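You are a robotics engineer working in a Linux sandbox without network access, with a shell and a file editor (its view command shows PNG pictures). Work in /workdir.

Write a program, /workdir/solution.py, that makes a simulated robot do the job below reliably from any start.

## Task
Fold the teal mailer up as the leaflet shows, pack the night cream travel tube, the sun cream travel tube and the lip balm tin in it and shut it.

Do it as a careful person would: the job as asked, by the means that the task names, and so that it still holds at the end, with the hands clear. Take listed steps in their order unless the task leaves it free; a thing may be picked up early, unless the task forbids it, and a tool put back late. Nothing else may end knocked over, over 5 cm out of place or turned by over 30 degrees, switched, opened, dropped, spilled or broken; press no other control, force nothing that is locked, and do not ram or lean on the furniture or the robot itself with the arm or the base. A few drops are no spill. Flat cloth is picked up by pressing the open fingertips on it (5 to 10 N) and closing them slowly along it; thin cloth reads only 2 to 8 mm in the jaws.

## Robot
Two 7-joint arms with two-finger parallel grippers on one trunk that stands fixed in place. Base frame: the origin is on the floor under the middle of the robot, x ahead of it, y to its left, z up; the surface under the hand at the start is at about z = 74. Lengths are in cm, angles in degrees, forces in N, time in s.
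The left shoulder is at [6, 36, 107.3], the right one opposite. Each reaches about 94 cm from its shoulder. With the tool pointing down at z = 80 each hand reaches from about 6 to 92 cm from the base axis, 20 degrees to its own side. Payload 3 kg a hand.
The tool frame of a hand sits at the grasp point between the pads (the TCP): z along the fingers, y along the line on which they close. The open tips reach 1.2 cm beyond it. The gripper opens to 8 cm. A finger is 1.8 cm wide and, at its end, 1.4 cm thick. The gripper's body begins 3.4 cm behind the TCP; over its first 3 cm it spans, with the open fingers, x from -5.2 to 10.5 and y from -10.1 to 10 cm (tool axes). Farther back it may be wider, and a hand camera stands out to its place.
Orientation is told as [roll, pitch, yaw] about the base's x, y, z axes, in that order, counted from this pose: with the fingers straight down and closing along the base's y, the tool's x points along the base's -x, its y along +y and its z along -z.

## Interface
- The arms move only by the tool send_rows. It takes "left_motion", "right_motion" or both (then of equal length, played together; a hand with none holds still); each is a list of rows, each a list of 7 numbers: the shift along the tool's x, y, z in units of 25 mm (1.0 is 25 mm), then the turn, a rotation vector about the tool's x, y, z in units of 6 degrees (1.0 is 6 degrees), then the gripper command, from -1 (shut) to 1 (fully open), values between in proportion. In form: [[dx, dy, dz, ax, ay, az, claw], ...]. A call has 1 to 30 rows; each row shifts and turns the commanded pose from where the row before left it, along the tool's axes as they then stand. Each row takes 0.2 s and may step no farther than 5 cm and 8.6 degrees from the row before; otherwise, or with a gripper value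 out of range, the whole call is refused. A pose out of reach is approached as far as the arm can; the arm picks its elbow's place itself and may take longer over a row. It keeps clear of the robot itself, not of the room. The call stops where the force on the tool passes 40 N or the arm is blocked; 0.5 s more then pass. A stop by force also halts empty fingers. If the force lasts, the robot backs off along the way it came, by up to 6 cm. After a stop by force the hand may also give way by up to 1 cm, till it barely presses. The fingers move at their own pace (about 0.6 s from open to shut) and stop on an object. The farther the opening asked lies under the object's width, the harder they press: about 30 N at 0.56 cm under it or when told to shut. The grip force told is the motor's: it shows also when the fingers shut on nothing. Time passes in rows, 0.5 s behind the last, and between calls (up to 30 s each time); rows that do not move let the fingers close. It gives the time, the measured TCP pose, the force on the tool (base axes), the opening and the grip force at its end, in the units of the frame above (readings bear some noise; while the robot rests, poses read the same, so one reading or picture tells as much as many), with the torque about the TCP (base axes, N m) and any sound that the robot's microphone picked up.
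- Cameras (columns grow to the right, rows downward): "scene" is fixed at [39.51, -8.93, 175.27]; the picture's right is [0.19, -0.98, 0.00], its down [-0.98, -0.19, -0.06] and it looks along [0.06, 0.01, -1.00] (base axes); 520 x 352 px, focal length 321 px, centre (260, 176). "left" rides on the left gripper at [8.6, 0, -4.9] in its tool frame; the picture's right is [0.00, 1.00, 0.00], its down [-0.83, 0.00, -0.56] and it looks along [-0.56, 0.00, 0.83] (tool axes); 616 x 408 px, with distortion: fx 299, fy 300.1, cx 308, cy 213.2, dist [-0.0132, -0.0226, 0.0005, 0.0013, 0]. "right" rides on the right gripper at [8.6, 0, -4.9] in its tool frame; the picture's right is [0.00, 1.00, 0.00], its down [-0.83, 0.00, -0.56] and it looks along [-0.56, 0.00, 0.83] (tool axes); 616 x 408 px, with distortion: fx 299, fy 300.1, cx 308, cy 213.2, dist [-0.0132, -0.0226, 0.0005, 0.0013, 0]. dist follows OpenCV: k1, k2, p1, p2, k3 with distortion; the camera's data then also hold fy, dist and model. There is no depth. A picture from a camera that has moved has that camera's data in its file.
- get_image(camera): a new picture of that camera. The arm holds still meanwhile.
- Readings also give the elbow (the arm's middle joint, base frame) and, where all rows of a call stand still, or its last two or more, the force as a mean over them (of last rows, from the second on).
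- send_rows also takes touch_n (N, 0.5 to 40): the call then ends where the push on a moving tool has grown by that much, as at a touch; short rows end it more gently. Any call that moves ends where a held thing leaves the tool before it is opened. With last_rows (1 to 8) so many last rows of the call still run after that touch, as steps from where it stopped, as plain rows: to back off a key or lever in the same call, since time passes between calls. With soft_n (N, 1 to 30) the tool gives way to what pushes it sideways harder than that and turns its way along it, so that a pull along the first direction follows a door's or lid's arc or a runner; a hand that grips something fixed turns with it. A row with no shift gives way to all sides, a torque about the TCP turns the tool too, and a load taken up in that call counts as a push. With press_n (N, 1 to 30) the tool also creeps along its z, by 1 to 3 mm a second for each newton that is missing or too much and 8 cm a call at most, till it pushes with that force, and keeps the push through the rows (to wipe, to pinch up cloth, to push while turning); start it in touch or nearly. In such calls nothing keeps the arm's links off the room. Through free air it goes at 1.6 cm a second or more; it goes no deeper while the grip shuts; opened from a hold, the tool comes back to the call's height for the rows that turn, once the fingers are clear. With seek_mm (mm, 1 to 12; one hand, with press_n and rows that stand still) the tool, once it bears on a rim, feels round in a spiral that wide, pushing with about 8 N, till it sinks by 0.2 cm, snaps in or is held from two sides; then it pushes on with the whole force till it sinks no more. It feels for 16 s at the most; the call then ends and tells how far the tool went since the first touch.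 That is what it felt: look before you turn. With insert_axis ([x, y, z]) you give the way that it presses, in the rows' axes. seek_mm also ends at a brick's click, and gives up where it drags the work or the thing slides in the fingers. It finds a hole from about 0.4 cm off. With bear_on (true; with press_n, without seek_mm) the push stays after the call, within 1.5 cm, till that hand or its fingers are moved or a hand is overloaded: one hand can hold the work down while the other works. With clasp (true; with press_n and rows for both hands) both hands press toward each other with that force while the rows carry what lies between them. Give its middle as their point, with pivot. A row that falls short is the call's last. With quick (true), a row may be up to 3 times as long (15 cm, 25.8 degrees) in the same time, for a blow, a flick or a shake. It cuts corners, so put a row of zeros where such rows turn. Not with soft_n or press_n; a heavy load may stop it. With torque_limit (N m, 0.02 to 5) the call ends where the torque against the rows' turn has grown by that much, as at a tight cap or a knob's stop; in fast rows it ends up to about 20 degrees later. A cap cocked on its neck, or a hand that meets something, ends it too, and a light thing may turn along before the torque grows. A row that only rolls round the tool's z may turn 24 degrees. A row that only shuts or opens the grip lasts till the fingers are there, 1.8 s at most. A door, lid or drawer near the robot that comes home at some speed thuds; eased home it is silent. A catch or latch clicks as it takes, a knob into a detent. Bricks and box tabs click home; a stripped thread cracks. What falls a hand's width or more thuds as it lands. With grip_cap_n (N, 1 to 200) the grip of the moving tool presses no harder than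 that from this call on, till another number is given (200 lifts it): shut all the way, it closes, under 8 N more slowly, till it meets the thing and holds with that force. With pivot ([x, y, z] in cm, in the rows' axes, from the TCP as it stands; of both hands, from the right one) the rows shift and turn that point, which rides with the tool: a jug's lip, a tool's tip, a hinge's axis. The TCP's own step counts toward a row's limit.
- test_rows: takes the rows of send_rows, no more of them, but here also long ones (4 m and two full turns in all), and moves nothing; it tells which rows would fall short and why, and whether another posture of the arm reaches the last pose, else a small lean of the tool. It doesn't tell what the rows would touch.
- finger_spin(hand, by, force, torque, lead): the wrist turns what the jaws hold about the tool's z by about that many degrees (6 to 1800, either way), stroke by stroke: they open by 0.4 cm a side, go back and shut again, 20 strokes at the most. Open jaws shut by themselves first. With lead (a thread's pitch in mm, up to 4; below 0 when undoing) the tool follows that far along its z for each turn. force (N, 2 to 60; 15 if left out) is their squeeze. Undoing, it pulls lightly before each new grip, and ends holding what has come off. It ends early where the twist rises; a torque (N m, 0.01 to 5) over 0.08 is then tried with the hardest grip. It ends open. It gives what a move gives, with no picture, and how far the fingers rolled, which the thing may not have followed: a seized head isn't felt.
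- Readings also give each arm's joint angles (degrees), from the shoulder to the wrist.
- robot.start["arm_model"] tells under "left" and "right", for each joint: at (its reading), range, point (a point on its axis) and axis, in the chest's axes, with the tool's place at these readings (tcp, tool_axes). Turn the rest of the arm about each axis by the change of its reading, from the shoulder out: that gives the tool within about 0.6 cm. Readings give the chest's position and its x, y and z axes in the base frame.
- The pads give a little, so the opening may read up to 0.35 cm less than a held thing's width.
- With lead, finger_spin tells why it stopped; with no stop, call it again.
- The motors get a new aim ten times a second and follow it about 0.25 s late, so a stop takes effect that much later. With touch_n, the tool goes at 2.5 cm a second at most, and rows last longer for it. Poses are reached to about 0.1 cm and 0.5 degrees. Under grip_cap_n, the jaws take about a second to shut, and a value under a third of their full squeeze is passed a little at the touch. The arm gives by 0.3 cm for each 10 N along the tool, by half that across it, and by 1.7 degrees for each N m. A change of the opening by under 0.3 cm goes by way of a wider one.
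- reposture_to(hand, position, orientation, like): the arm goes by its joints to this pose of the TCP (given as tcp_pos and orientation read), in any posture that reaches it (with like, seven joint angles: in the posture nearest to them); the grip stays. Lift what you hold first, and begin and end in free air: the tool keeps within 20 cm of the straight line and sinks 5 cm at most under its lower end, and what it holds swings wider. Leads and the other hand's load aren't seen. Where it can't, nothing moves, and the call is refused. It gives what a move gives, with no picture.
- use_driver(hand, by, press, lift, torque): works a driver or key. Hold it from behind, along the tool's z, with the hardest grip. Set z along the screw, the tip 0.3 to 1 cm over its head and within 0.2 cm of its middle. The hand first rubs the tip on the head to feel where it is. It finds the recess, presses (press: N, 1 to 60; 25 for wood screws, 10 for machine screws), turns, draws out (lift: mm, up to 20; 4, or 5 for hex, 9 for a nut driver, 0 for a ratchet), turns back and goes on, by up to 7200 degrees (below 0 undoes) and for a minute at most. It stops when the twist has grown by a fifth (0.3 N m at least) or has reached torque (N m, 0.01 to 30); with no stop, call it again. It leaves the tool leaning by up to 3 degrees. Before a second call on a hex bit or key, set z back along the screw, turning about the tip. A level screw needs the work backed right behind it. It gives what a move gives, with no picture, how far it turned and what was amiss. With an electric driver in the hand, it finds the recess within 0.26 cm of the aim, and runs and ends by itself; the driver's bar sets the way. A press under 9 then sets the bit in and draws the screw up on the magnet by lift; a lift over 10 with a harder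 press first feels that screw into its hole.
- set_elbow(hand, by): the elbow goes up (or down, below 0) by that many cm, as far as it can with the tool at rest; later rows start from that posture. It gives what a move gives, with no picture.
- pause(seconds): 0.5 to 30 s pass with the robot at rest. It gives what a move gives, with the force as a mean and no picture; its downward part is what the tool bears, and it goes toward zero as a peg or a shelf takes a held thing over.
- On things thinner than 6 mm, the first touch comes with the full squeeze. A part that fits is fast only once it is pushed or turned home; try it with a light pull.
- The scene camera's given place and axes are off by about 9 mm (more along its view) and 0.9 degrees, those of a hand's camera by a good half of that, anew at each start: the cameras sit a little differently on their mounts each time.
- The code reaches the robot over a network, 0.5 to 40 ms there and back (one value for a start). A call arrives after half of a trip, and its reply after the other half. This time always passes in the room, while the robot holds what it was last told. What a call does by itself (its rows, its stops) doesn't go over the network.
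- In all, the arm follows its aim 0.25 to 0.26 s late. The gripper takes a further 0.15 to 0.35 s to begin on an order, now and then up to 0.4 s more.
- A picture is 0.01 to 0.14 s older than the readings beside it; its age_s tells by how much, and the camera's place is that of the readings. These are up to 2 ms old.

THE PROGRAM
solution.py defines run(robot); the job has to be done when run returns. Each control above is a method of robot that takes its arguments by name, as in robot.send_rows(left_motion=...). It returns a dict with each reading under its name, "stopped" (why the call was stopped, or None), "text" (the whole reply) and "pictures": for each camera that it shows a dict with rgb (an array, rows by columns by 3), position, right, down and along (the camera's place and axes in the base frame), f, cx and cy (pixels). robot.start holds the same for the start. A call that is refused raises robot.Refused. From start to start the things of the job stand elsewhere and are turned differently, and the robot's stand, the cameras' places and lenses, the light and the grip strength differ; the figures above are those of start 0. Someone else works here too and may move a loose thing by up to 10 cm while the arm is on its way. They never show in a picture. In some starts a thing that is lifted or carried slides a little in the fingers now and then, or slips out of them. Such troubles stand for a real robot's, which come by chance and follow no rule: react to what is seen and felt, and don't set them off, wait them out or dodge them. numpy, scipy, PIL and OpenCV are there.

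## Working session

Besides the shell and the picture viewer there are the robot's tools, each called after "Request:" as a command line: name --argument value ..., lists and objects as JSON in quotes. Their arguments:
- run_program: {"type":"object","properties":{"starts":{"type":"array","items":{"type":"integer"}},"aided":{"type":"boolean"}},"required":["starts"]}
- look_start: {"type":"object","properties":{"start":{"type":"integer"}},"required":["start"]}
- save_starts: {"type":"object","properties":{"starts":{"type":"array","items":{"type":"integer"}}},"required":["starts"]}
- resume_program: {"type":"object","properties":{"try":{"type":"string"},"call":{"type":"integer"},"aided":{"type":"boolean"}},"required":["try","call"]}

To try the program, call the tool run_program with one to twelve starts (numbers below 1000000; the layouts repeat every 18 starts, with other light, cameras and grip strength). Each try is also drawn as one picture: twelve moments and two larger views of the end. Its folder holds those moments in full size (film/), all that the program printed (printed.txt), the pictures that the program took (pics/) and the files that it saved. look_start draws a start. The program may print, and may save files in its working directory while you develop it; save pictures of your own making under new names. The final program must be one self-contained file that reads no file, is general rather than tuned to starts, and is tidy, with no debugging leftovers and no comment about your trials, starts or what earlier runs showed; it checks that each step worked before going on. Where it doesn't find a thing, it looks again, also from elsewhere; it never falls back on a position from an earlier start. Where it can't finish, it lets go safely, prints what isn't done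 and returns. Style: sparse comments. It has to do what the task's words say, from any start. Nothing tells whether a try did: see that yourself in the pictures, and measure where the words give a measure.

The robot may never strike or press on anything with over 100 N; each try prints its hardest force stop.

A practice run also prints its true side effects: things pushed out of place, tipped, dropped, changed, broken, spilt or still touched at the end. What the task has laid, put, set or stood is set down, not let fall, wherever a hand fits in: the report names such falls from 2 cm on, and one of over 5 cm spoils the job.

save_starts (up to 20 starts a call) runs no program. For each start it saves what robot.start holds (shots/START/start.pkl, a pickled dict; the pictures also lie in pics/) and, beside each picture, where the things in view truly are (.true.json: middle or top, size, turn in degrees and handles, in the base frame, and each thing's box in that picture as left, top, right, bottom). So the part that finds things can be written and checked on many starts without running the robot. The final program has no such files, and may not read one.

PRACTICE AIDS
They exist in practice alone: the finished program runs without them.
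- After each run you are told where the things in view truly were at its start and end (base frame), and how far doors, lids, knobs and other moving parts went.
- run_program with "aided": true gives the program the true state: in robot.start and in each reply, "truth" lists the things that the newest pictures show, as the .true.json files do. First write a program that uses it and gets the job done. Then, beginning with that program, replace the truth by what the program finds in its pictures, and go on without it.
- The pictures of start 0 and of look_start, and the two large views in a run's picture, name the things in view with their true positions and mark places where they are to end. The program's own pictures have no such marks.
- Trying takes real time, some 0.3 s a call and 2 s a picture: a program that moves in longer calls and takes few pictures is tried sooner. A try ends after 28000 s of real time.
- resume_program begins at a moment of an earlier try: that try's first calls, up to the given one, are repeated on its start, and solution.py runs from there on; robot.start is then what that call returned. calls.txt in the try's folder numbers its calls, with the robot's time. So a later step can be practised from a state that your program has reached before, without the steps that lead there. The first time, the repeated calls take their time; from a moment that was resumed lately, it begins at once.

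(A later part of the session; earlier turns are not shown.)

```bash
cd /workdir; ls src dev; wc -l src/* dev/*.py; cat src/10_core.py src/20_model.py
```

```text
dev:
aid.py
b
base.py
carry.py
clear.py
common.py
l
lib.py
m
t.py
t1.py

src:
10_core.py
20_model.py
40_slide.py
50_walls.py
60_ears.py
70_sides.py
80_lid.py
  181 src/10_core.py
   39 src/20_model.py
   83 src/40_slide.py
   66 src/50_walls.py
   27 src/60_ears.py
   52 src/70_sides.py
   53 src/80_lid.py
   28 dev/aid.py
  103 dev/base.py
    6 dev/carry.py
   25 dev/clear.py
   10 dev/common.py
   21 dev/lib.py
   19 dev/t.py
   15 dev/t1.py
  728 total
"""Folds the mailer, packs the three items into it and shuts it. Lengths in cm, angles in degrees."""
import cv2
import numpy as np
from scipy.optimize import least_squares, nnls
from scipy.spatial.transform import Rotation

X, Y, Z = np.eye(3)
DOWN = np.diag([-1.0, 1.0, -1.0])
SIDE = {'left': 1, 'right': -1}
OTHER = {'left': 'right', 'right': 'left'}

# Points of the finger ends in the tool frame; the camera is on the side of TRAIL.
TIP = np.array([0, 0, 1.23])
LEAD = np.array([-0.88, 0, 1.23])
TRAIL = np.array([0.88, 0, 1.23])


class Trouble(Exception):
    pass


def vec(*a):
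    return np.array(a, float)


def norm(a):
    return float(np.linalg.norm(a))


def unit(a):
    return np.asarray(a, float) / norm(a)


def cos(a):
    return np.cos(np.radians(a))


def sin(a):
    return np.sin(np.radians(a))


def wrap(a):
    return (a + 180) % 360 - 180


def heading(d):
    return float(np.degrees(np.arctan2(d[1], d[0])))


def level(a):
    return vec(cos(a), sin(a), 0)


def rot(axis, deg):
    return Rotation.from_rotvec(unit(axis) * np.radians(deg)).as_matrix()


def rotvec(R):
    return np.degrees(Rotation.from_matrix(R).as_rotvec())


def from_rotvec(v):
    return Rotation.from_rotvec(np.radians(v)).as_matrix()


def lean(out, deg=0, roll=0):
    """Tool axes: camera towards out, wrist leaning that way by deg and sideways by roll."""
    out = unit(out)
    return rot(np.cross(Z, out), deg) @ np.column_stack([out, np.cross(out, Z), -Z]) @ rot(X, roll)


def split(R, hand):
    """A tool orientation as its yaw, within the range of that wrist, and its tilt."""
    axis = np.cross(Z, -R[:, 2])
    tilt = np.zeros(3) if norm(axis) < 1e-9 else unit(axis) * np.degrees(np.arctan2(norm(axis), -R[2, 2]))
    middle = -76 * SIDE[hand]
    return np.r_[middle + wrap(heading(-from_rotvec(-tilt) @ R[:, 0]) - middle), tilt]


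def join(q):
    return from_rotvec(q[1:]) @ rot(Z, q[0]) @ DOWN


class Frame:
    """A level frame."""

    def __init__(self, origin, yaw):
        self.origin, self.yaw, self.R = np.array(origin, float), float(yaw), rot(Z, yaw)

    def world(self, p):
        return self.origin + np.asarray(p, float) @ self.R.T

    def local(self, p):
        return (np.asarray(p, float) - self.origin) @ self.R

    def put(self, p, R, width=None, point=TIP):
        """The tool pose that brings a point of the tool to p."""
        R = self.R @ R
        return self.world(p) - R @ point, R, width

    def turned(self, about, deg):
        return Frame(about + rot(Z, deg) @ (self.origin - about), self.yaw + deg)


class Hands:
    def __init__(self, robot):
        self.robot, self.read = robot, dict(robot.start)
        self.aim = {h: self.pose(h) for h in SIDE}
        self.grip = {h: self.width(h) for h in SIDE}

    def pose(self, h):
        R = Rotation.from_euler('xyz', self.read[h + '_orientation'], degrees=True).as_matrix()
        return vec(*self.read[h + '_tcp_pos']), R @ DOWN

    def point(self, h, point=TIP):
        p, R = self.pose(h)
        return p + R @ point

    def force(self, h):
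        return vec(*self.read[h + '_ft_force'])

    def width(self, h):
        return self.read[h + '_gripper_width']

    def call(self, name, **args):
        reply = getattr(self.robot, name)(**args)
        self.read.update(reply)
        return reply

    def plan(self, ways, step, turn):
        """Cuts the ways between poses into steps of one row each."""
        now = {h: (self.aim[h][0], split(self.aim[h][1], h), self.grip[h]) for h in ways}
        steps = {h: [] for h in ways}
        for goals in zip(*ways.values()):
            new = {h: (np.array(p, float), split(R, h), now[h][2] if w is None else w) for h, (p, R, w) in zip(ways, goals)}
            n = max(max(norm(new[h][0] - now[h][0]) / step, norm(new[h][1] - now[h][1]) / turn) for h in ways)
            n = max(1, int(np.ceil(n - 1e-6)))
            for h in ways:
                (p0, q0, _), (p1, q1, w) = now[h], new[h]
                steps[h] += [(p0 + (p1 - p0) * t, join(q0 + (q1 - q0) * t), w) for t in np.arange(1, n + 1) / n]
            now = new
        return steps

    def rows(self, h, steps):
        rows, (p0, R0) = [], self.aim[h]
        for p, R, w in steps:
            rows.append([*map(float, R0.T @ (p - p0) / 2.5), *map(float, rotvec(R0.T @ R) / 6), float(np.clip(w / 4 - 1, -1, 1))])
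            p0, R0 = p, R
        return rows

    def move(self, ways, step=3.0, turn=7.0, **options):
        """Plays poses (position, axes, opening) with one hand or both; False if the robot stopped."""
        steps = self.plan(ways, step, turn)
        for i in range(0, len(next(iter(steps.values()))), 30):
            part = {h: steps[h][i:i + 30] for h in ways}
            reply = self.call('send_rows', **{h + '_motion': self.rows(h, part[h]) for h in ways}, **options)
            for h in ways:
                self.aim[h], self.grip[h] = part[h][-1][:2], part[h][-1][2]
                if reply['stopped'] or 'press_n' in options or norm(self.pose(h)[0] - self.aim[h][0]) > 1.5:
                    self.aim[h] = self.pose(h)
            if reply['stopped']:
                return False
        return True

    def go(self, h, *poses, **options):
        return self.move({h: poses}, **options)

    def stay(self, hands, rows, width=None, **options):
        hands = [hands] if isinstance(hands, str) else hands
        return self.move({h: [(*self.aim[h], width)] * rows for h in hands}, **options)

    def press(self, h, force, rows=7):
        """Presses straight down; the push stays until the hand is moved."""
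        return self.stay(h, rows, press_n=force, insert_axis=[*map(float, -self.aim[h][1][2])])

    def away(self, shifts, **options):
        """Moves hands off what they touch."""
        done = self.move({h: [(self.aim[h][0] + d, self.aim[h][1], None)] for h, d in shifts.items()}, **options)
        for h in shifts:
            self.aim[h] = self.pose(h)
        return done


def mirrored(half):
    return half + [(-x, y) for x, y in half[::-1]]


def side_panels(s):
    def part(parent, hinge, outline):
        return parent, (s * hinge, 0), s * X, [(s * x, y) for x, y in outline]

    ear = [(9, 5.9), (14.2, 5.9), (14.2, 9.25), (12, 10.9), (9, 10.9)]
    return {('front ear', s): part('front', 9, [(x, -y) for x, y in ear]),
            ('back ear', s): part('back', 9, ear),
            ('outer', s): part('base', 9.33, [(9.33, -5.8), (14.82, -5.8), (14.82, 5.8), (9.33, 5.8)]),
            ('top', s): part(('outer', s), 14.82, [(14.82, -5.4), (15.5, -5.4), (15.5, 5.4), (14.82, 5.4)]),
            ('inner', s): part(('top', s), 15.5, [(15.5, -5.3), (20.8, -5.05), (20.8, 5.05), (15.5, 5.3)]),
            ('wing', s): part('lid', 8.2, [(8.2, 11.45), (10.2, 12.45), (11.6, 13.95), (12.7, 15.85), (12.7, 19.75), (8.2, 21.45)])}


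# The flat blank: x to the right, y towards the lid. Each panel: parent, point on its crease, way out from it, outline.
PANELS = {
    'base': (None, None, None, mirrored([(9.33, -5.65), (9.33, 5.65)])),
    'front': ('base', (0, -5.65), -Y, mirrored([(.01, -10), (.8, -10.35), (1.1, -11.1), (9, -11.1), (9, -5.65)])),
    'back': ('base', (0, 5.65), Y, mirrored([(9, 5.65), (9, 11.15)])),
    'lid': ('back', (0, 11.15), Y, mirrored([(8.2, 11.15), (8.2, 22.1)])),
    'tuck': ('lid', (0, 22.1), Y, mirrored([(7.7, 22.1), (7.7, 25.4), (7.2, 26.5), (6.1, 27)])),
    **side_panels(1), **side_panels(-1)}


def folded(angles):
    """For each panel, the turn and shift that take it from the flat blank to its folded place."""
    places = {}
    for name, (parent, crease, out, _) in PANELS.items():
        R, t = places.get(parent, (np.eye(3), np.zeros(3)))
        if angles.get(name):
            c, turn = vec(*crease, .15), rot(np.cross(out, Z), angles[name])
            R, t = R @ turn, t + R @ (c - turn @ c)
        places[name] = R, t
    return places
```

```bash
cd /workdir; cat src/40_slide.py src/50_walls.py src/60_ears.py
```

```text
# Places on the right half of the flat blank where a finger can push: x, y, outward heading.
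RIM = [(7, -11.1, -90), (14.2, -8.4, 0), (18.3, -5.17, -87), (20.8, 0, 0), (18.3, 5.17, 87), (14.2, 8.4, 0),
       (12.7, 17.8, 0), (10.9, 20.4, 69), (7.7, 24.4, 0), (4.5, 27, 90)]
RIM += [(-x, y, 180 - a) for x, y, a in RIM]
MIDDLE = vec(0, 5.5, 0)


def between(a, b, t):
    turn = a.yaw + t * wrap(b.yaw - a.yaw)
    return Frame((1 - t) * a.world(MIDDLE) + t * b.world(MIDDLE) - rot(Z, turn) @ MIDDLE, turn)


def push_places(box, goal, edge):
    """The two rim places from which the blank is best pushed to goal, with their cost."""
    frames = [between(box, goal, t) for t in (0, .5, 1)]
    shift, spin, radius = goal.world(MIDDLE) - box.world(MIDDLE), np.radians(wrap(goal.yaw - box.yaw)), 13.5
    loads = [unit(np.r_[(shift @ f.R)[:2], radius * spin]) for f in frames]
    best = (np.inf, None)
    for left in RIM:
        for right in RIM:
            ends = np.array([f.world([[*left[:2], 0], [*right[:2], 0]]) for f in frames])
            span = norm(ends[0, 0] - ends[0, 1])
            slant = max(abs(wrap(heading(l - r) - 90)) for l, r in ends)
            if span < 22 or slant > 75 or max(edge.local(ends[..., :])[..., 0].ravel()) > 37:
                continue
            for cone in (3, 10, 17, 24, 31):
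                pushes = [(vec(x, y, 0) - MIDDLE, -level(a + c)) for x, y, a in (left, right) for c in (-cone, cone)]
                A = np.array([[f[0], f[1], np.cross(p, f)[2] / radius] for p, f in pushes]).T
                fits = [nnls(A, w) for w in loads]
                if max(r for _, r in fits) < .02:
                    cost = cone + max(slant - 50, 0) + 8 * max(x.sum() for x, _ in fits) + 30 * (span < 26)
                    best = min(best, (cost, {'left': left, 'right': right}), key=lambda b: b[0])
                    break
    return best


def push_blank(H, box, goal, places):
    def poses(t, off, z):
        f = between(box, goal, t)
        return {h: f.put(vec(x, y, z[h]) + (off + .88) * level(a), lean(level(a + flip[h])), 0) for h, (x, y, a) in places.items()}

    middle = between(box, goal, .5).yaw
    flip = {h: 0 if abs(wrap(middle + a - 90 * SIDE[h])) < 100 else 180 for h, (_, _, a) in places.items()}
    hover = {h: .4 for h in SIDE}
    high, low = poses(0, 1, {h: 9 for h in SIDE}), poses(0, 1, hover)
    H.move({h: [high[h], low[h]] for h in SIDE})
    length = max(norm(poses(1, 0, hover)[h][0] - poses(0, 0, hover)[h][0]) for h in SIDE)
    n = int(np.ceil(length / 3))
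    for i, (t, off) in enumerate([(0, 1), (0, 1), (0, 0)] + [(i / n, 0) for i in range(1, n + 1)]):
        heights = {h: box.local(H.point(h))[2] for h in SIDE}
        if any(heights[h] > .22 and H.force(h)[2] > 2.5 for h in SIDE):
            break
        for h in SIDE:
            hover[h] -= (.9 if i == 0 else .4) * (heights[h] - .08 - .02 * max(H.force(h)[2] - 1, 0))
        if not H.move({h: [p] for h, p in poses(t, off, hover).items()}, step=.6 if off == 0 else .08):
            break
    log('   pushed to', t)  #DBG
    H.away({h: 9 * Z for h in SIDE})


def place_blank(H, find, goal, edge):
    """Pushes the flat blank to goal, stroke by stroke."""
    for _ in range(12):
        box = find()
        turn = wrap(goal.yaw - box.yaw)
        miss = edge.R.T @ (goal.world(MIDDLE) - box.world(MIDDLE))
        log('blank at', box.origin, box.yaw)  #DBG
        if abs(turn) < 4 and abs(miss[0]) < .7 and abs(miss[1]) < 2:
            return box
        plans = []
        for most in (60, 45, 30, 15, 0):
            part = np.clip(turn, -most, most) if miss[0] > -5 or most <= 15 else None
            if part is not None:
                to = Frame(goal.world(MIDDLE) - rot(Z, box.yaw + part) @ MIDDLE, box.yaw + part)
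                cost, places = push_places(box, to, edge)
                plans.append((cost + .6 * abs(turn - part), to, places))
        cost, to, places = min(plans, key=lambda p: p[0])
        if places is None:
            break
        push_blank(H, box, to, places)
    raise Trouble('the blank could not be brought to the table edge')


def hold(H, h, box, p, R, width, force, point=TRAIL, up=10):
    """Presses the card to the table."""
    p = vec(*p)
    H.go(h, box.put(p + up * Z, R, width, point), box.put(p + .35 * Z, R, width, point))
    H.press(h, force)


def arc(box, out, hinge, angles, radii, leans, along=0, width=None):
    """Poses of a finger that pushes a flap up from behind."""
    angles, radii, leans = np.broadcast_arrays(angles, radii, leans)
    return [box.put(out * (hinge + r * cos(a) + .15 * sin(a)) + np.cross(Z, out) * along + Z * (.15 + r * sin(a) - .15 * cos(a)),
                    lean(out, tilt), width, LEAD) for a, r, tilt in zip(angles, radii, leans)]


def fold_front(H, box):
    hold(H, 'left', box, (0, 1.3, .3), lean(Y, 33), 8, 16)
    R = lean(-Y, 35)
    H.go('right', *[box.put(p, R, 4, LEAD) for p in ((0, -13.5, 8), (0, -13.5, -1.8), (0, -10.2, -1.8))])
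    st(H, 'under', box)  #DBG
    angles = np.arange(-20, 144, 6.)
    way = arc(box, -Y, 5.65, angles, np.interp(angles, [0, 140], [4.6, 4.4]), np.interp(angles, [0, 40, 140], [35, 45, 42]))
    for i in range(0, len(way), 4):  #DBG
        H.go('right', *way[i:i + 4]); st(H, 'arc', box)  #DBG
    H.go('right', *way[:14:-2], box.put((0, -12, 7), R, 4, LEAD))
    H.away({'left': 12 * Z})


def pinch_front(H, h, box, x, R=None, depth=2.2):
    R = lean(-SIDE[h] * X) if R is None else R
    H.go(h, box.put((x, -6.7, 10), R, 5), box.put((x, -6.7, 5.6 - depth), R, 5))
    H.go(h, box.put((x, -5.65, 5.6 - depth), R, 3), step=.5)
    H.stay(h, 4, 0)


def turn_by_front(H, h, box, goal, turn):
    pinch_front(H, h, box, 0, depth=3)
    st(H, 'pinched', box)  #DBG
    grip = box.local(H.aim[h][0]), box.R.T @ H.aim[h][1]
    frames = [Frame(box.origin + (goal.origin - box.origin) * t, box.yaw + turn * t) for t in np.linspace(0, 1, 31)]
    H.go(h, *[f.put(grip[0] + .25 * Z, grip[1], 0, 0 * Z) for f in frames], goal.put(*grip, 0, 0 * Z))
    st(H, 'turned', goal)  #DBG
    release_front(H, h, goal)


def release_front(H, h, box):
    """Lets the wall spring back before the fingers open, so that it does not shove the blank."""
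    p, R = H.aim[h]
    crease, back = box.world((0, -5.65, .15)), rot(box.R @ X, 16)
    H.go(h, (crease + back @ (p - crease), back @ R, 0), turn=4)
    H.stay(h, 3, 4)
    H.away({h: back @ Z * 10})


def fold_back(H, box):
    hold(H, 'left', box, (14.8, -1.5, .3), lean(X, 33), 3.5, 14, up=14)
    H.go('right', *[box.put(p, lean(Y, tilt), 0, LEAD) for p, tilt in (((4.5, 28.3, 6), 10), ((4.5, 28.3, -2.2), 20), ((4.5, 25.9, -2.2), 33))])
    st(H, 'under', box)  #DBG
    angles = np.arange(-4, 145, 4.)
    way = arc(box, Y, 5.65, angles, np.interp(angles, [0, 25, 85, 125], [20.2, 20, 19.5, 12]),
              np.interp(angles, [0, 40, 85, 105, 140], [33, 33, 55, 50, 30]), along=-4.5)
    for i in range(0, len(way), 5):  #DBG
        H.go('right', *way[i:i + 5]); st(H, 'arc', box)  #DBG
    H.go('right', *way[:15:-2], box.put((4.5, 20, 17), lean(Y, 30), 0, LEAD))
    H.away({'left': box.R @ vec(4, 0, 12)})


def back_ear_way(box, s):
    """The outer finger of the open hand sweeps the ear round while the hand swings clear of the lid."""
    way = []
    #            x     y    z  swing lean roll
    for x, y, z, swing, tilt, roll in ((14.0, 9.6, 9, 0, 30, 10), (13.1, 9.3, 2.3, 0, 30, 10), (13.1, 5.6, 2.3, 5, 28, 10),
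                                       (12.6, 4.1, 2.4, 25, 24, 10), (11.5, 3.1, 2.5, 50, 14, 10), (9.9, 2.8, 2.6, 75, 6, 8),
                                       (8.2, 3.0, 2.7, 90, 4, 5), (6.1, 3.8, 2.7, 90, 4, 0),
                                       (9.5, 3, 3, 90, 4, 0), (10, 2.5, 9, 90, 4, 0)):
        R = lean(vec(s * cos(swing), -sin(swing), 0), tilt, -s * roll)
        way.append(box.put((s * x, y, z), R, 4, vec(0, -2 * s, 1.23)))
    return way


def front_ear_way(box, s):
    R, way = lean(s * X), []
    for e in range(0, 151, 15):
        push = vec(-s * sin(e), cos(e), 0)
        way.append(vec(9 * s, -5.65, 2.9) + 3.4 * vec(s * cos(e), sin(e), 0) - push * (.15 + .9 * abs(sin(e)) + 1.5 * abs(cos(e))))
    start, end = way[0] - 1.8 * Y, vec(11.8 * s, -2.4, 2.9)
    return [box.put(p, R, 0) for p in [start + 7 * Z, start, *way, way[7], end, end + 7 * Z]]


def hold_front(H, h, box, x, tilt=25, force=10):
    pinch_front(H, h, box, x, lean(-SIDE[h] * X, tilt), depth=2.6)
    H.press(h, force, 6)
```

```bash
cd /workdir; cat src/70_sides.py src/80_lid.py dev/aid.py dev/common.py dev/t.py dev/b dev/l dev/m
```

```text
def across(box, s, x, y, z, tilt, width, edge):
    """Fingers closing across a side wall; the point is edge inwards of the middle between their tips."""
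    return box.put((s * x, y, z), lean(-Y, 0, -s * tilt), width, vec(0, s * edge, 1.23))


def swung(box, pose, crease, deg):
    """A pose turned about the front or back crease."""
    c, R = box.world((0, crease, .15)), rot(box.R @ X, deg)
    return c + R @ (pose[0] - c), R @ pose[1], None


def raise_way(box, s, angles):
    return [across(box, s, 9.33 + 10.8 * cos(a) + .15 * sin(a), np.interp(a, [20, 70], [-3.1, -1.5]), .15 + 10.8 * sin(a) - .15 * cos(a),
                   np.interp(a, [8, 30], [25, 35]), 0, 1.4) for a in angles]


def roll_way(box, s):
    over = [across(box, s, 9.2 + r * cos(a) + .2 * sin(a), -1.5, 5.95 + r * sin(a) - .2 * cos(a), tilt, w, w / 2 + 1.4)
            for a, r, tilt, w in ((105, 4.7, 35, 0), (120, 4.6, 32, 2), (135, 4.6, 28, 4), (150, 4.6, 22, 4))]
    down = [across(box, s, x, -1.5, z, tilt, 4, -2) for x, z, tilt in ((10.0, 5.6, 17), (9.7, 4.6, 12), (9.6, 3.6, 6), (9.8, 1.8, 0))]
    return over + down


def brace_pose(box, s, y, z, roll=0, x=8.6):
    """A level hand at the end of the box; the point is the lower corner of the pad that is nearer the lid."""
    return box.put((s * x, y, z), lean(-s * X, -82) @ rot(Z, roll * s), 6.8, vec(-.9, 3.4 * s, 1.23))


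def lift_side(H, h, box, s):
    """The holder tips the box back so that a finger gets under the side."""
    holder = OTHER[h]
    H.away({holder: .35 * Z})
    flat = H.aim[holder]
    H.go(holder, *[swung(box, flat, 5.65, -a) for a in (7, 14, 21)])
    H.go(h, *[across(box, s, x, -3.1, z, tilt, 0, 1.4) for x, z, tilt in ((23, 9, 25), (23, 1.6, 25), (20.6, 1.6, 25), (20.2, 2, 28))])
    H.go(holder, *[swung(box, flat, 5.65, -a) for a in (14, 7, 0)])
    H.press(holder, 10, 5)
    H.go(h, *raise_way(box, s, (16, 24, 32, 45, 60, 75, 90)), step=1.5)


def roll_side(H, h, box, s):
    H.go(h, *roll_way(box, s), step=1)
    H.go(h, across(box, s, 9, -1.5, 1.7, 0, 0, 0), step=.5)
    H.stay(h, 4, 0)
    st(H, 'pinched', box)  #DBG
    H.stay(h, 3, 2)
    H.press(h, 12)
    st(H, 'seated', box)  #DBG
    H.stay(h, 2, 4)
    H.away({h: 9 * Z})


def corner(s):
    """The front corner of the finger ends of a hand whose camera is towards the side s."""
    return vec(0, 1.4 * s, 0)


def wing_way(box, s):
    def at(x, y, z, swing):
        return box.put((s * x, y, z), lean(vec(s * cos(swing), -sin(swing), 0), 50), 0, LEAD + corner(s))

    sweep = [at(8.2 + 3.6 * cos(w) + .15 * sin(w), 5.4 - 3.6 * sin(w) + .15 * cos(w), 11.3, np.interp(w, [50, 95], [0, 22]))
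             for w in (0, 20, 40, 60, 80, 97)]
    return [at(17, 8.6, 17, 0), at(15, 8.6, 11.3, 0), at(11.8, 8.6, 11.3, 0), *sweep, at(15, 2, 11.3, 22), at(17, 2, 20, 0)]


def tuck_way(box, s):
    def at(y, z, roll=0):
        return box.put((5 * s, y, z), lean(s * X, 20, s * roll), 0, TRAIL + corner(s))

    sweep = [at(4.3 - 3.8 * sin(t) + .15 * cos(t), 16.4 + 3.8 * cos(t) + .15 * sin(t), np.interp(t, [60, 100], [0, 15]))
             for t in (20, 40, 60, 80, 100)]
    return [at(10, 25), at(10, 20), *sweep, at(1, 25)]


def lid_point(hinge, along, deep, angle):
    """A place on the lid or its wings, seen from the side; angle counts from upright."""
    return hinge + along * vec(0, -sin(angle), cos(angle)) - deep * vec(0, cos(angle), sin(angle))


def wings_ways(box, hinge, start):
    """Both hands press the wings in and draw the lid down by them."""
    ways = {}
    for h, s in (('left', -1), ('right', 1)):
        def at(fold, angle, off=0, up=0):
            p = lid_point(hinge, 8.3, 2.7 * sin(fold) - .15 * cos(fold), angle) + s * X * (8.35 + 2.7 * cos(fold) + off) + up * Z
            return box.put(p, lean(vec(s * cos(15), -sin(15), 0), 40), 0, LEAD + corner(s))

        ways[h] = [at(45, start, 6, 6), at(45, start, 2.5), *[at(w, start) for w in (45, 60, 80, 98)],
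                   *[at(98, a) for a in np.linspace(start, 64, 8)], at(98, 64, 3, .5), at(98, 64, 6, 10)]
    return ways


def lid_press_pose(box, s, hinge, angle, back=0):
    """The open hand with one finger behind the back wall and the other on the lid."""
    slope = 90 - angle + np.degrees(np.arcsin((.15 - .2 * cos(angle) + 1.3 * sin(angle)) / 8))
    p = hinge + vec(0, .2, -1.3) + back * vec(0, .65, .76)
    return box.put(p, lean(s * X, 0, -s * slope), 8, TIP - vec(0, 4 * s, 0))


def tuck_push_pose(box, hinge, angle, fold, radius, off=0):
    p = lid_point(hinge, 10.95 + radius * cos(fold) + (.15 + off) * sin(fold), radius * sin(fold) - (.15 + off) * cos(fold), angle)
    return box.put(p, lean(-Y, np.interp(angle + fold, [110, 170], [10, 35])), 0, LEAD)
# ---- development aids
np.set_printoptions(precision=2, suppress=True, linewidth=200)
N0 = 0
LOG = open('log.txt', 'w')
def log(*a): print(*a, file=LOG, flush=True)
SHORT = {'front wall':'F','back wall':'B','lid':'L','tuck flap':'T','left front ear':'lfe','right front ear':'rfe','left back ear':'lbe','right back ear':'rbe',
 'left outer wall':'lo','left wall top':'lt','left inner wall':'li','right outer wall':'ro','right wall top':'rt','right inner wall':'ri','left lid wing':'lw','right lid wing':'rw'}
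def things(H):
    t = H.read.get('truth') or []
    if isinstance(t, dict): t = t.get('things', t)
    return {x['name']: x for x in t}
def true_box(H):
    m = things(H)['teal mailer']; return Frame([*m['centre'][:2], 74.0], m['yaw'])
def st(H, tag='', M=None, show=('left', 'right'), pt=TIP):
    t = things(H); out = f"[{getattr(H,'n',N0)}] {tag}"
    M = M or Frame([0, 0, 74], 0)
    for h in show:
        out += f" {h[0]}:{np.round(M.local(H.point(h, pt)),1)} f{np.round(H.force(h)@M.R,1)} w{H.width(h):.1f}"
    if 'teal mailer' in t: m = t['teal mailer']; out += f" M{m['centre']},{m['yaw']:.1f},{m['tilt']:.0f}"
    out += ' ' + ' '.join(f"{v}={t['teal mailer '+k]['now']:.0f}" for k, v in SHORT.items() if 'teal mailer '+k in t and abs(t['teal mailer '+k]['now']) > 1.5)
    log(out)
_call = Hands.call
def call(self, name, **args):
    r = _call(self, name, **args); self.n = getattr(self, 'n', N0) + 1
    ex = [l[:300] for l in r['text'].split('\n') if name != 'get_image' and not l.startswith(('left_', 'right_', 'time_s', 'chest', 'taken', 'stops so')) and 'joints allow' not in l and l.strip()]
    if ex: log(f'  ({self.n})', ' | '.join(ex))
    return r
Hands.call = call
def carry(H, name, h, to):
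    t = things(H)[name]; p = vec(*t['centre'][:2], 75.6)
    y = wrap(2*(t['yaw']+90+90*SIDE[h]))/2-90*SIDE[h] if 'tube' in name else -90*SIDE[h]
    R = rot(Z, y) @ DOWN
    H.go(h, (p+[0,0,14], R, 7), (p, R, 7)); H.stay(h, 5, 0)
    q = vec(*to, 75.7); H.go(h, (p+[0,0,1.5], R, 0), (q+[0,0,1.5], R, 0), (q, R, 0)); H.stay(h, 3, 7); H.away({h: 15*Z})
def look(H, cam='right'):
    H.move({h: [(vec(50,26*s,104), lean([0,s,0],0), None)] for h,s in SIDE.items()}); H.call('get_image', camera=cam); st(H,'look',show=())
    return true_box(H)
EDGE=Frame([40.2,0,74],0)
N0=194
def pack(H,name,h,box,x,y):
    t = things(H)[name]; p = vec(*t['centre'][:2], 75.8)
    log(t)
    yaw = wrap(2*(t['yaw']+90+45*SIDE[h]))/2-45*SIDE[h] if 'tube' in name else 0
    R = rot(Z, yaw) @ DOWN
    H.go(h, (p+[0,0,14], R, 7), (p, R, 7)); H.stay(h, 5, 0); w=H.width(h)
    R2=lean(-Y,3)
    H.go(h, (p+[0,0,12], R, 0), box.put((x,y-1,11),R2,0), box.put((x,y,7),R2,0)); H.go(h,box.put((x,y,1.4),R2,0),step=1); st(H,'in',box,[h])
    H.stay(h,3,w+.9); H.go(h,box.put((x,y-1,12),R2)); H.call('get_image',camera=h)
def run(robot):
    H = Hands(robot); box=look(H)
    hold_front(H,'right',box,5); st(H,'hold',box)
    lift_side(H,'left',box,-1); st(H,'raised',box)
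    roll_side(H,'left',box,-1)
    H.away({'right':.35*Z}); H.stay('right',3,4); H.away({'right':10*Z}); box=look(H,'scene')
    pack(H,'lip balm tin','right',box,0,-2.6); box=look(H,'scene')
    pack(H,'sun cream travel tube','right',box,3.8,.3); box=look(H,'scene')
    pack(H,'night cream travel tube','left',box,-3.8,.3); box=look(H,'scene')
#!/bin/bash
cd /workdir; cat src/*.py dev/aid.py dev/common.py ${1:-dev/t.py} > solution.py; python3 -m py_compile solution.py
#!/bin/bash
d=$(ls -dt /workdir/runs/*/ | head -1); echo $d last call: $(tail -1 $d/calls.txt); cat $d/log.txt | sed 's/np.float64//g; s/array//g; s/the force on the tool passed its limit/FORCE/; s/ (the readings are from after the stop); the commanded pose is now the measured one//; s/  */ /g; s/\[ /[/g' | cut -c1-${1:-330}
#!/usr/bin/env python3
import sys,glob,os,cv2,numpy as np
a=sys.argv[1:]
d=sorted(glob.glob('/workdir/runs/*/'),key=os.path.getmtime)[-1]
if a and a[0].startswith('r='): d=sorted(glob.glob('/workdir/runs/'+a.pop(0)[2:]+'*/'))[-1]
fs=sorted(glob.glob(d+'pics/*.png'))
fs=[f for f in fs if not os.path.basename(f).startswith('000')]
if a and a[0].startswith('c='): c=a.pop(0)[2:]; fs=[f for f in fs if c in os.path.basename(f)]
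if a and a[0].startswith('f='): d2=a.pop(0)[2:]; fs=sorted(glob.glob(d+d2))
if a: fs=eval('fs['+a[0]+']') if ':' in a[0] else [fs[int(i)] for i in a[0].split(',')]
ims=[]
for f in fs:
    im=cv2.imread(f)
    if 'scene' not in f and '/pics/' in f: im=im[::-1,::-1]
    im=cv2.resize(im,(616,408)); cv2.putText(im,os.path.basename(f)[:-4],(5,400),0,.6,(0,0,255),2); ims.append(im)
n=len(ims); c=1 if n==1 else 2 if n in(2,4) else 3 if n<=9 else 4
while len(ims)%c: ims.append(np.zeros_like(ims[0]))
o=np.vstack([np.hstack(ims[i:i+c]) for i in range(0,len(ims),c)])
W=int(a[1]) if len(a)>1 else 1400
if o.shape[1]>W: o=cv2.resize(o,None,fx=W/o.shape[1],fy=W/o.shape[1],interpolation=cv2.INTER_AREA)
cv2.imwrite('/workdir/pics/m.png',o)
```

```bash
cd /workdir; cat dev/clear.py; cat runs/043_start1/solution.py | sed -n '/^N0=1/,$p'; echo ------; cat runs/042_start1/solution.py | sed -n '/^N0=1/,$p'; echo -----; cat runs/041_start1/solution.py | sed -n '/^N0=1/,$p'; echo; cat runs/036_start1/solution.py | sed -n '/^N0=[1-9]/,$p'; echo; cat runs/035_start1/solution.py | sed -n '/^N0=[1-9]/,$p'; echo;  cat runs/032_start1/solution.py | sed -n '/^EDGE/,$p'
```

```text
import glob
for f in sorted(glob.glob('/workdir/src/*.py')): exec(open(f).read())
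np.set_printoptions(precision=1, suppress=True, linewidth=200)
def _box(x0,x1,y0,y1,z0,z1,d=.3):
    g=np.stack(np.meshgrid(*[np.linspace(a,b,int(abs(b-a)/d)+2) for a,b in((x0,x1),(y0,y1),(z0,z1))]),-1).reshape(-1,3)
    return g[np.isclose(g,[x0,y0,z0]).any(1)|np.isclose(g,[x1,y1,z1]).any(1)]
def hand_parts(w):
    P={'body':_box(-3.2,3.2,-10.2,10.2,-10,-3.4),'blk':_box(-5.2,-3.2,-1.75,1.75,-9,-4.3),'cam':_box(7,10.5,-2,2,-8,-3.9),'wrist':_box(-4.5,4.5,-4.5,4.5,-20,-10,.6)}
    for s in(1,-1):
        f=_box(-.9,.9,0,1,-3.4,1.23,.15); f[:,1]=s*(w/2+f[:,1]*np.interp(f[:,2],[-3.4,-.8,1.23],[2.6,1.5,1.4])); P['f%+d'%s]=f
    return P
def clear(pose,angles,limit=1.2):
    p,R,w=pose; out=[]; pl=folded(angles)
    for hn,pts in hand_parts(w).items():
        W=pts@R.T+p
        if W[:,2].min()<limit: out.append((W[:,2].min(),hn,'table'))
        for n,(Rr,t) in pl.items():
            q=(W-t)@Rr; poly=np.array(PANELS[n][3],np.float32); m=(abs(q[:,2]-.15)<limit+.15)&(q[:,:2]>poly.min(0)-limit).all(1)&(q[:,:2]<poly.max(0)+limit).all(1)
            if not m.any(): continue
            q=q[m]; d=np.array([cv2.pointPolygonTest(poly,(float(a),float(b)),True) for a,b in q[:,:2]])
            e=np.hypot(np.maximum(-d,0),np.maximum(abs(q[:,2]-.15)-.15,0)); ins=(d>0)&(e<.08)
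            v=-d[ins].max() if ins.any() else e.min()
            if v<limit: out.append((v,hn,n))
    return ' '.join(f"{h}/{n if isinstance(n,str) else n[0]+'%+d'%n[1]}:{v:.1f}" for v,h,n in sorted(out,key=lambda o:o[0]))
BOX=Frame([0,0,0],0)
N0=178
def run(robot):
    H = Hands(robot); box=Frame([53.6,0,74],-91); H.call('get_image',camera='left')
    s,h,o=1,'right','left'
    H.aim[o]=H.pose(o)
    H.go(h,across(box,s,9.8,-1.5,1.9,0,4,-2),step=.5); st(H,'low',box)
    H.go(h,across(box,s,9.2,-1.5,1.7,0,4,-1),step=.5); st(H,'shift',box)
    H.go(h,across(box,s,9.0,-1.5,1.7,0,0,0),step=.5); H.stay(h,4,0); st(H,'close',box)
    H.call('get_image',camera=o)
    H.stay(h,3,2.2); st(H,'open',box)
    H.press(h,10); st(H,'pressed',box)
    H.stay(h,4,0); st(H,'close',box)
    H.stay(h,3,4); H.away({h:8*Z}); st(H,'off',box); H.call('get_image',camera=o)
    H.away({o:1.5*Z}); H.away({o:box.R@vec(-8,0,6)}); st(H,'off',box); look(H)
------
N0=152
def run(robot):
    H = Hands(robot); box=Frame([53.85,.1,74],-90); H.grip['right']=0; H.call('get_image',camera='scene')
    s,h,o=1,'right','left'
    f=-s
    H.go(o,(vec(48,30,98),DOWN,6.8),brace_pose(box,f,6.6,12,4,17),brace_pose(box,f,6.6,6.4,4,14),brace_pose(box,f,6.6,6.4,4)); st(H,'near',box)
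    H.press(o,6,8); st(H,'touch',box); H.call('get_image',camera=o)
    for y,r in ((5.8,4),(5,4),(4.2,2),(3.4,0)):
        z=box.local(H.point(o,vec(-.9,3.4*f,1.23)))[2]
        H.go(o,brace_pose(box,f,y,z,r),step=.15,press_n=6,insert_axis=[*map(float,-H.aim[o][1][2])]); st(H,'drag %.2f'%z,box)
    H.press(o,16,8); st(H,'braced',box); H.call('get_image',camera=o)
    H.away({h:.35*Z}); H.stay(h,3,4); H.away({h:10*Z}); st(H,'let go',box); H.call('get_image',camera=h)
    H.go(h,across(box,s,22,-2.5,15,20,0,1.4),across(box,s,22,-2.5,5,30,0,1.4),*raise_way(box,s,(26,)));st(H,'raise',box)
    for a in ((45,60),(75,90)):
        H.go(h,*raise_way(box,s,a),step=1.5); st(H,'raise',box)
    for p in roll_way(box,s):
        if not H.go(h,p,step=1): return
        st(H,'roll',box)
    for w in (3.2,2.4,1.6,0):
        H.go(h,across(box,s,9.55+.5*(w==0),-1.5,2.4,0,None,-max(w,2)/2 if w==0 else -w/2)); H.stay(h,3,w); st(H,'close',box)
    H.call('get_image',camera=o)
-----
N0=140
def run(robot):
    H = Hands(robot); box=true_box(H); H.call('get_image',camera='scene')
    s,h,o=1,'right','left'
    H.go(h,*raise_way(box,s,(75,60,45,38)),across(box,s,21,-1.5,12,20,0,1.4))
    H.away({o:.35*Z}); release_front(H,o,box); box=look(H)
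    pinch_front(H,h,box,0,depth=2.6); H.press(h,10,6); st(H,'hold',box,[h])
    f=-s
    H.go(o,(vec(48,30,98),DOWN,8),brace_pose(box,f,17,2.5,12),brace_pose(box,f,14,2.5,6),brace_pose(box,f,8.2,2.5,6)); st(H,'near',box); log(H.read['left_joint angles'])
    for y,z in ((1,5.9),(-.6,5.8),(-2.0,5.6)):
        H.go(o,brace_pose(box,f,8.2,y,z),step=1); st(H,'push',box)
    H.press(o,14,8); st(H,'braced',box); H.call('get_image',camera=o)
    H.away({h:.35*Z}); H.stay(h,3,4); H.away({h:10*Z}); st(H,'let go',box); H.call('get_image',camera=h)
    H.go(h,across(box,s,19,-1.5,17,20,0,1.4),*raise_way(box,s,(32,45,60,75,90))); st(H,'raise',box)
    for p in roll_way(box,s):
        if not H.go(h,p,step=1): return
        st(H,'roll',box)
    for w in (3.2,2.4,1.6,0):
        H.go(h,across(box,s,9.55+.5*(w==0),-1.5,2.4,0,None,-max(w,2)/2 if w==0 else -w/2)); H.stay(h,3,w); st(H,'close',box)
    H.call('get_image',camera=o)

N0=79
def run(robot):
    H = Hands(robot); box=true_box(H); H.call('get_image',camera='right')
    for s,h in ((1,'right'),(-1,'left')):
        o=OTHER[h]
        hold_front(H,o,box,-5*s); st(H,'hold',box,[o])
        way=back_ear_way(box,s)
        for i,j in ((0,2),(2,4),(4,6),(6,8),(8,9),(9,11)): H.go(h,*way[i:j],step=1.5); st(H,'back',box,[h])
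        way=front_ear_way(box,s)
        for i,j in ((0,2),(2,9),(9,13),(13,16)): H.go(h,*way[i:j],step=1.5); st(H,'front',box,[h])
        H.go(h,(vec(50,26*SIDE[h],98), lean([0,SIDE[h],0],0), 8)); H.call('get_image',camera=h)
        H.go(o,(H.aim[o][0]+.35*Z,H.aim[o][1],0)); release_front(H,o,box); st(H,'released',box,[o]); box=look(H,h)

N0=43
def run(robot):
    H = Hands(robot); box=true_box(H)
    turn_by_front(H,'right',box,Frame([57.2,6,74],140),-130); box=look(H)
    fold_back(H,box); box=look(H)
    turn_by_front(H,'right',box,Frame([54,0,74],-90),130); box=look(H); H.call('get_image',camera='left')

EDGE=Frame([40.2,0,74],0)
def run(robot):
    H = Hands(robot); look(H)
    carry(H,'sun cream travel tube','right',(52,-42)); carry(H,'lip balm tin','right',(68,-42))
    box=place_blank(H,lambda:true_box(H),Frame([46.7,0,74],-90),EDGE)
    fold_front(H,box); box=look(H)
    turn_by_front(H,'right',box,Frame([54,2,74],135),-135); box=look(H)
```

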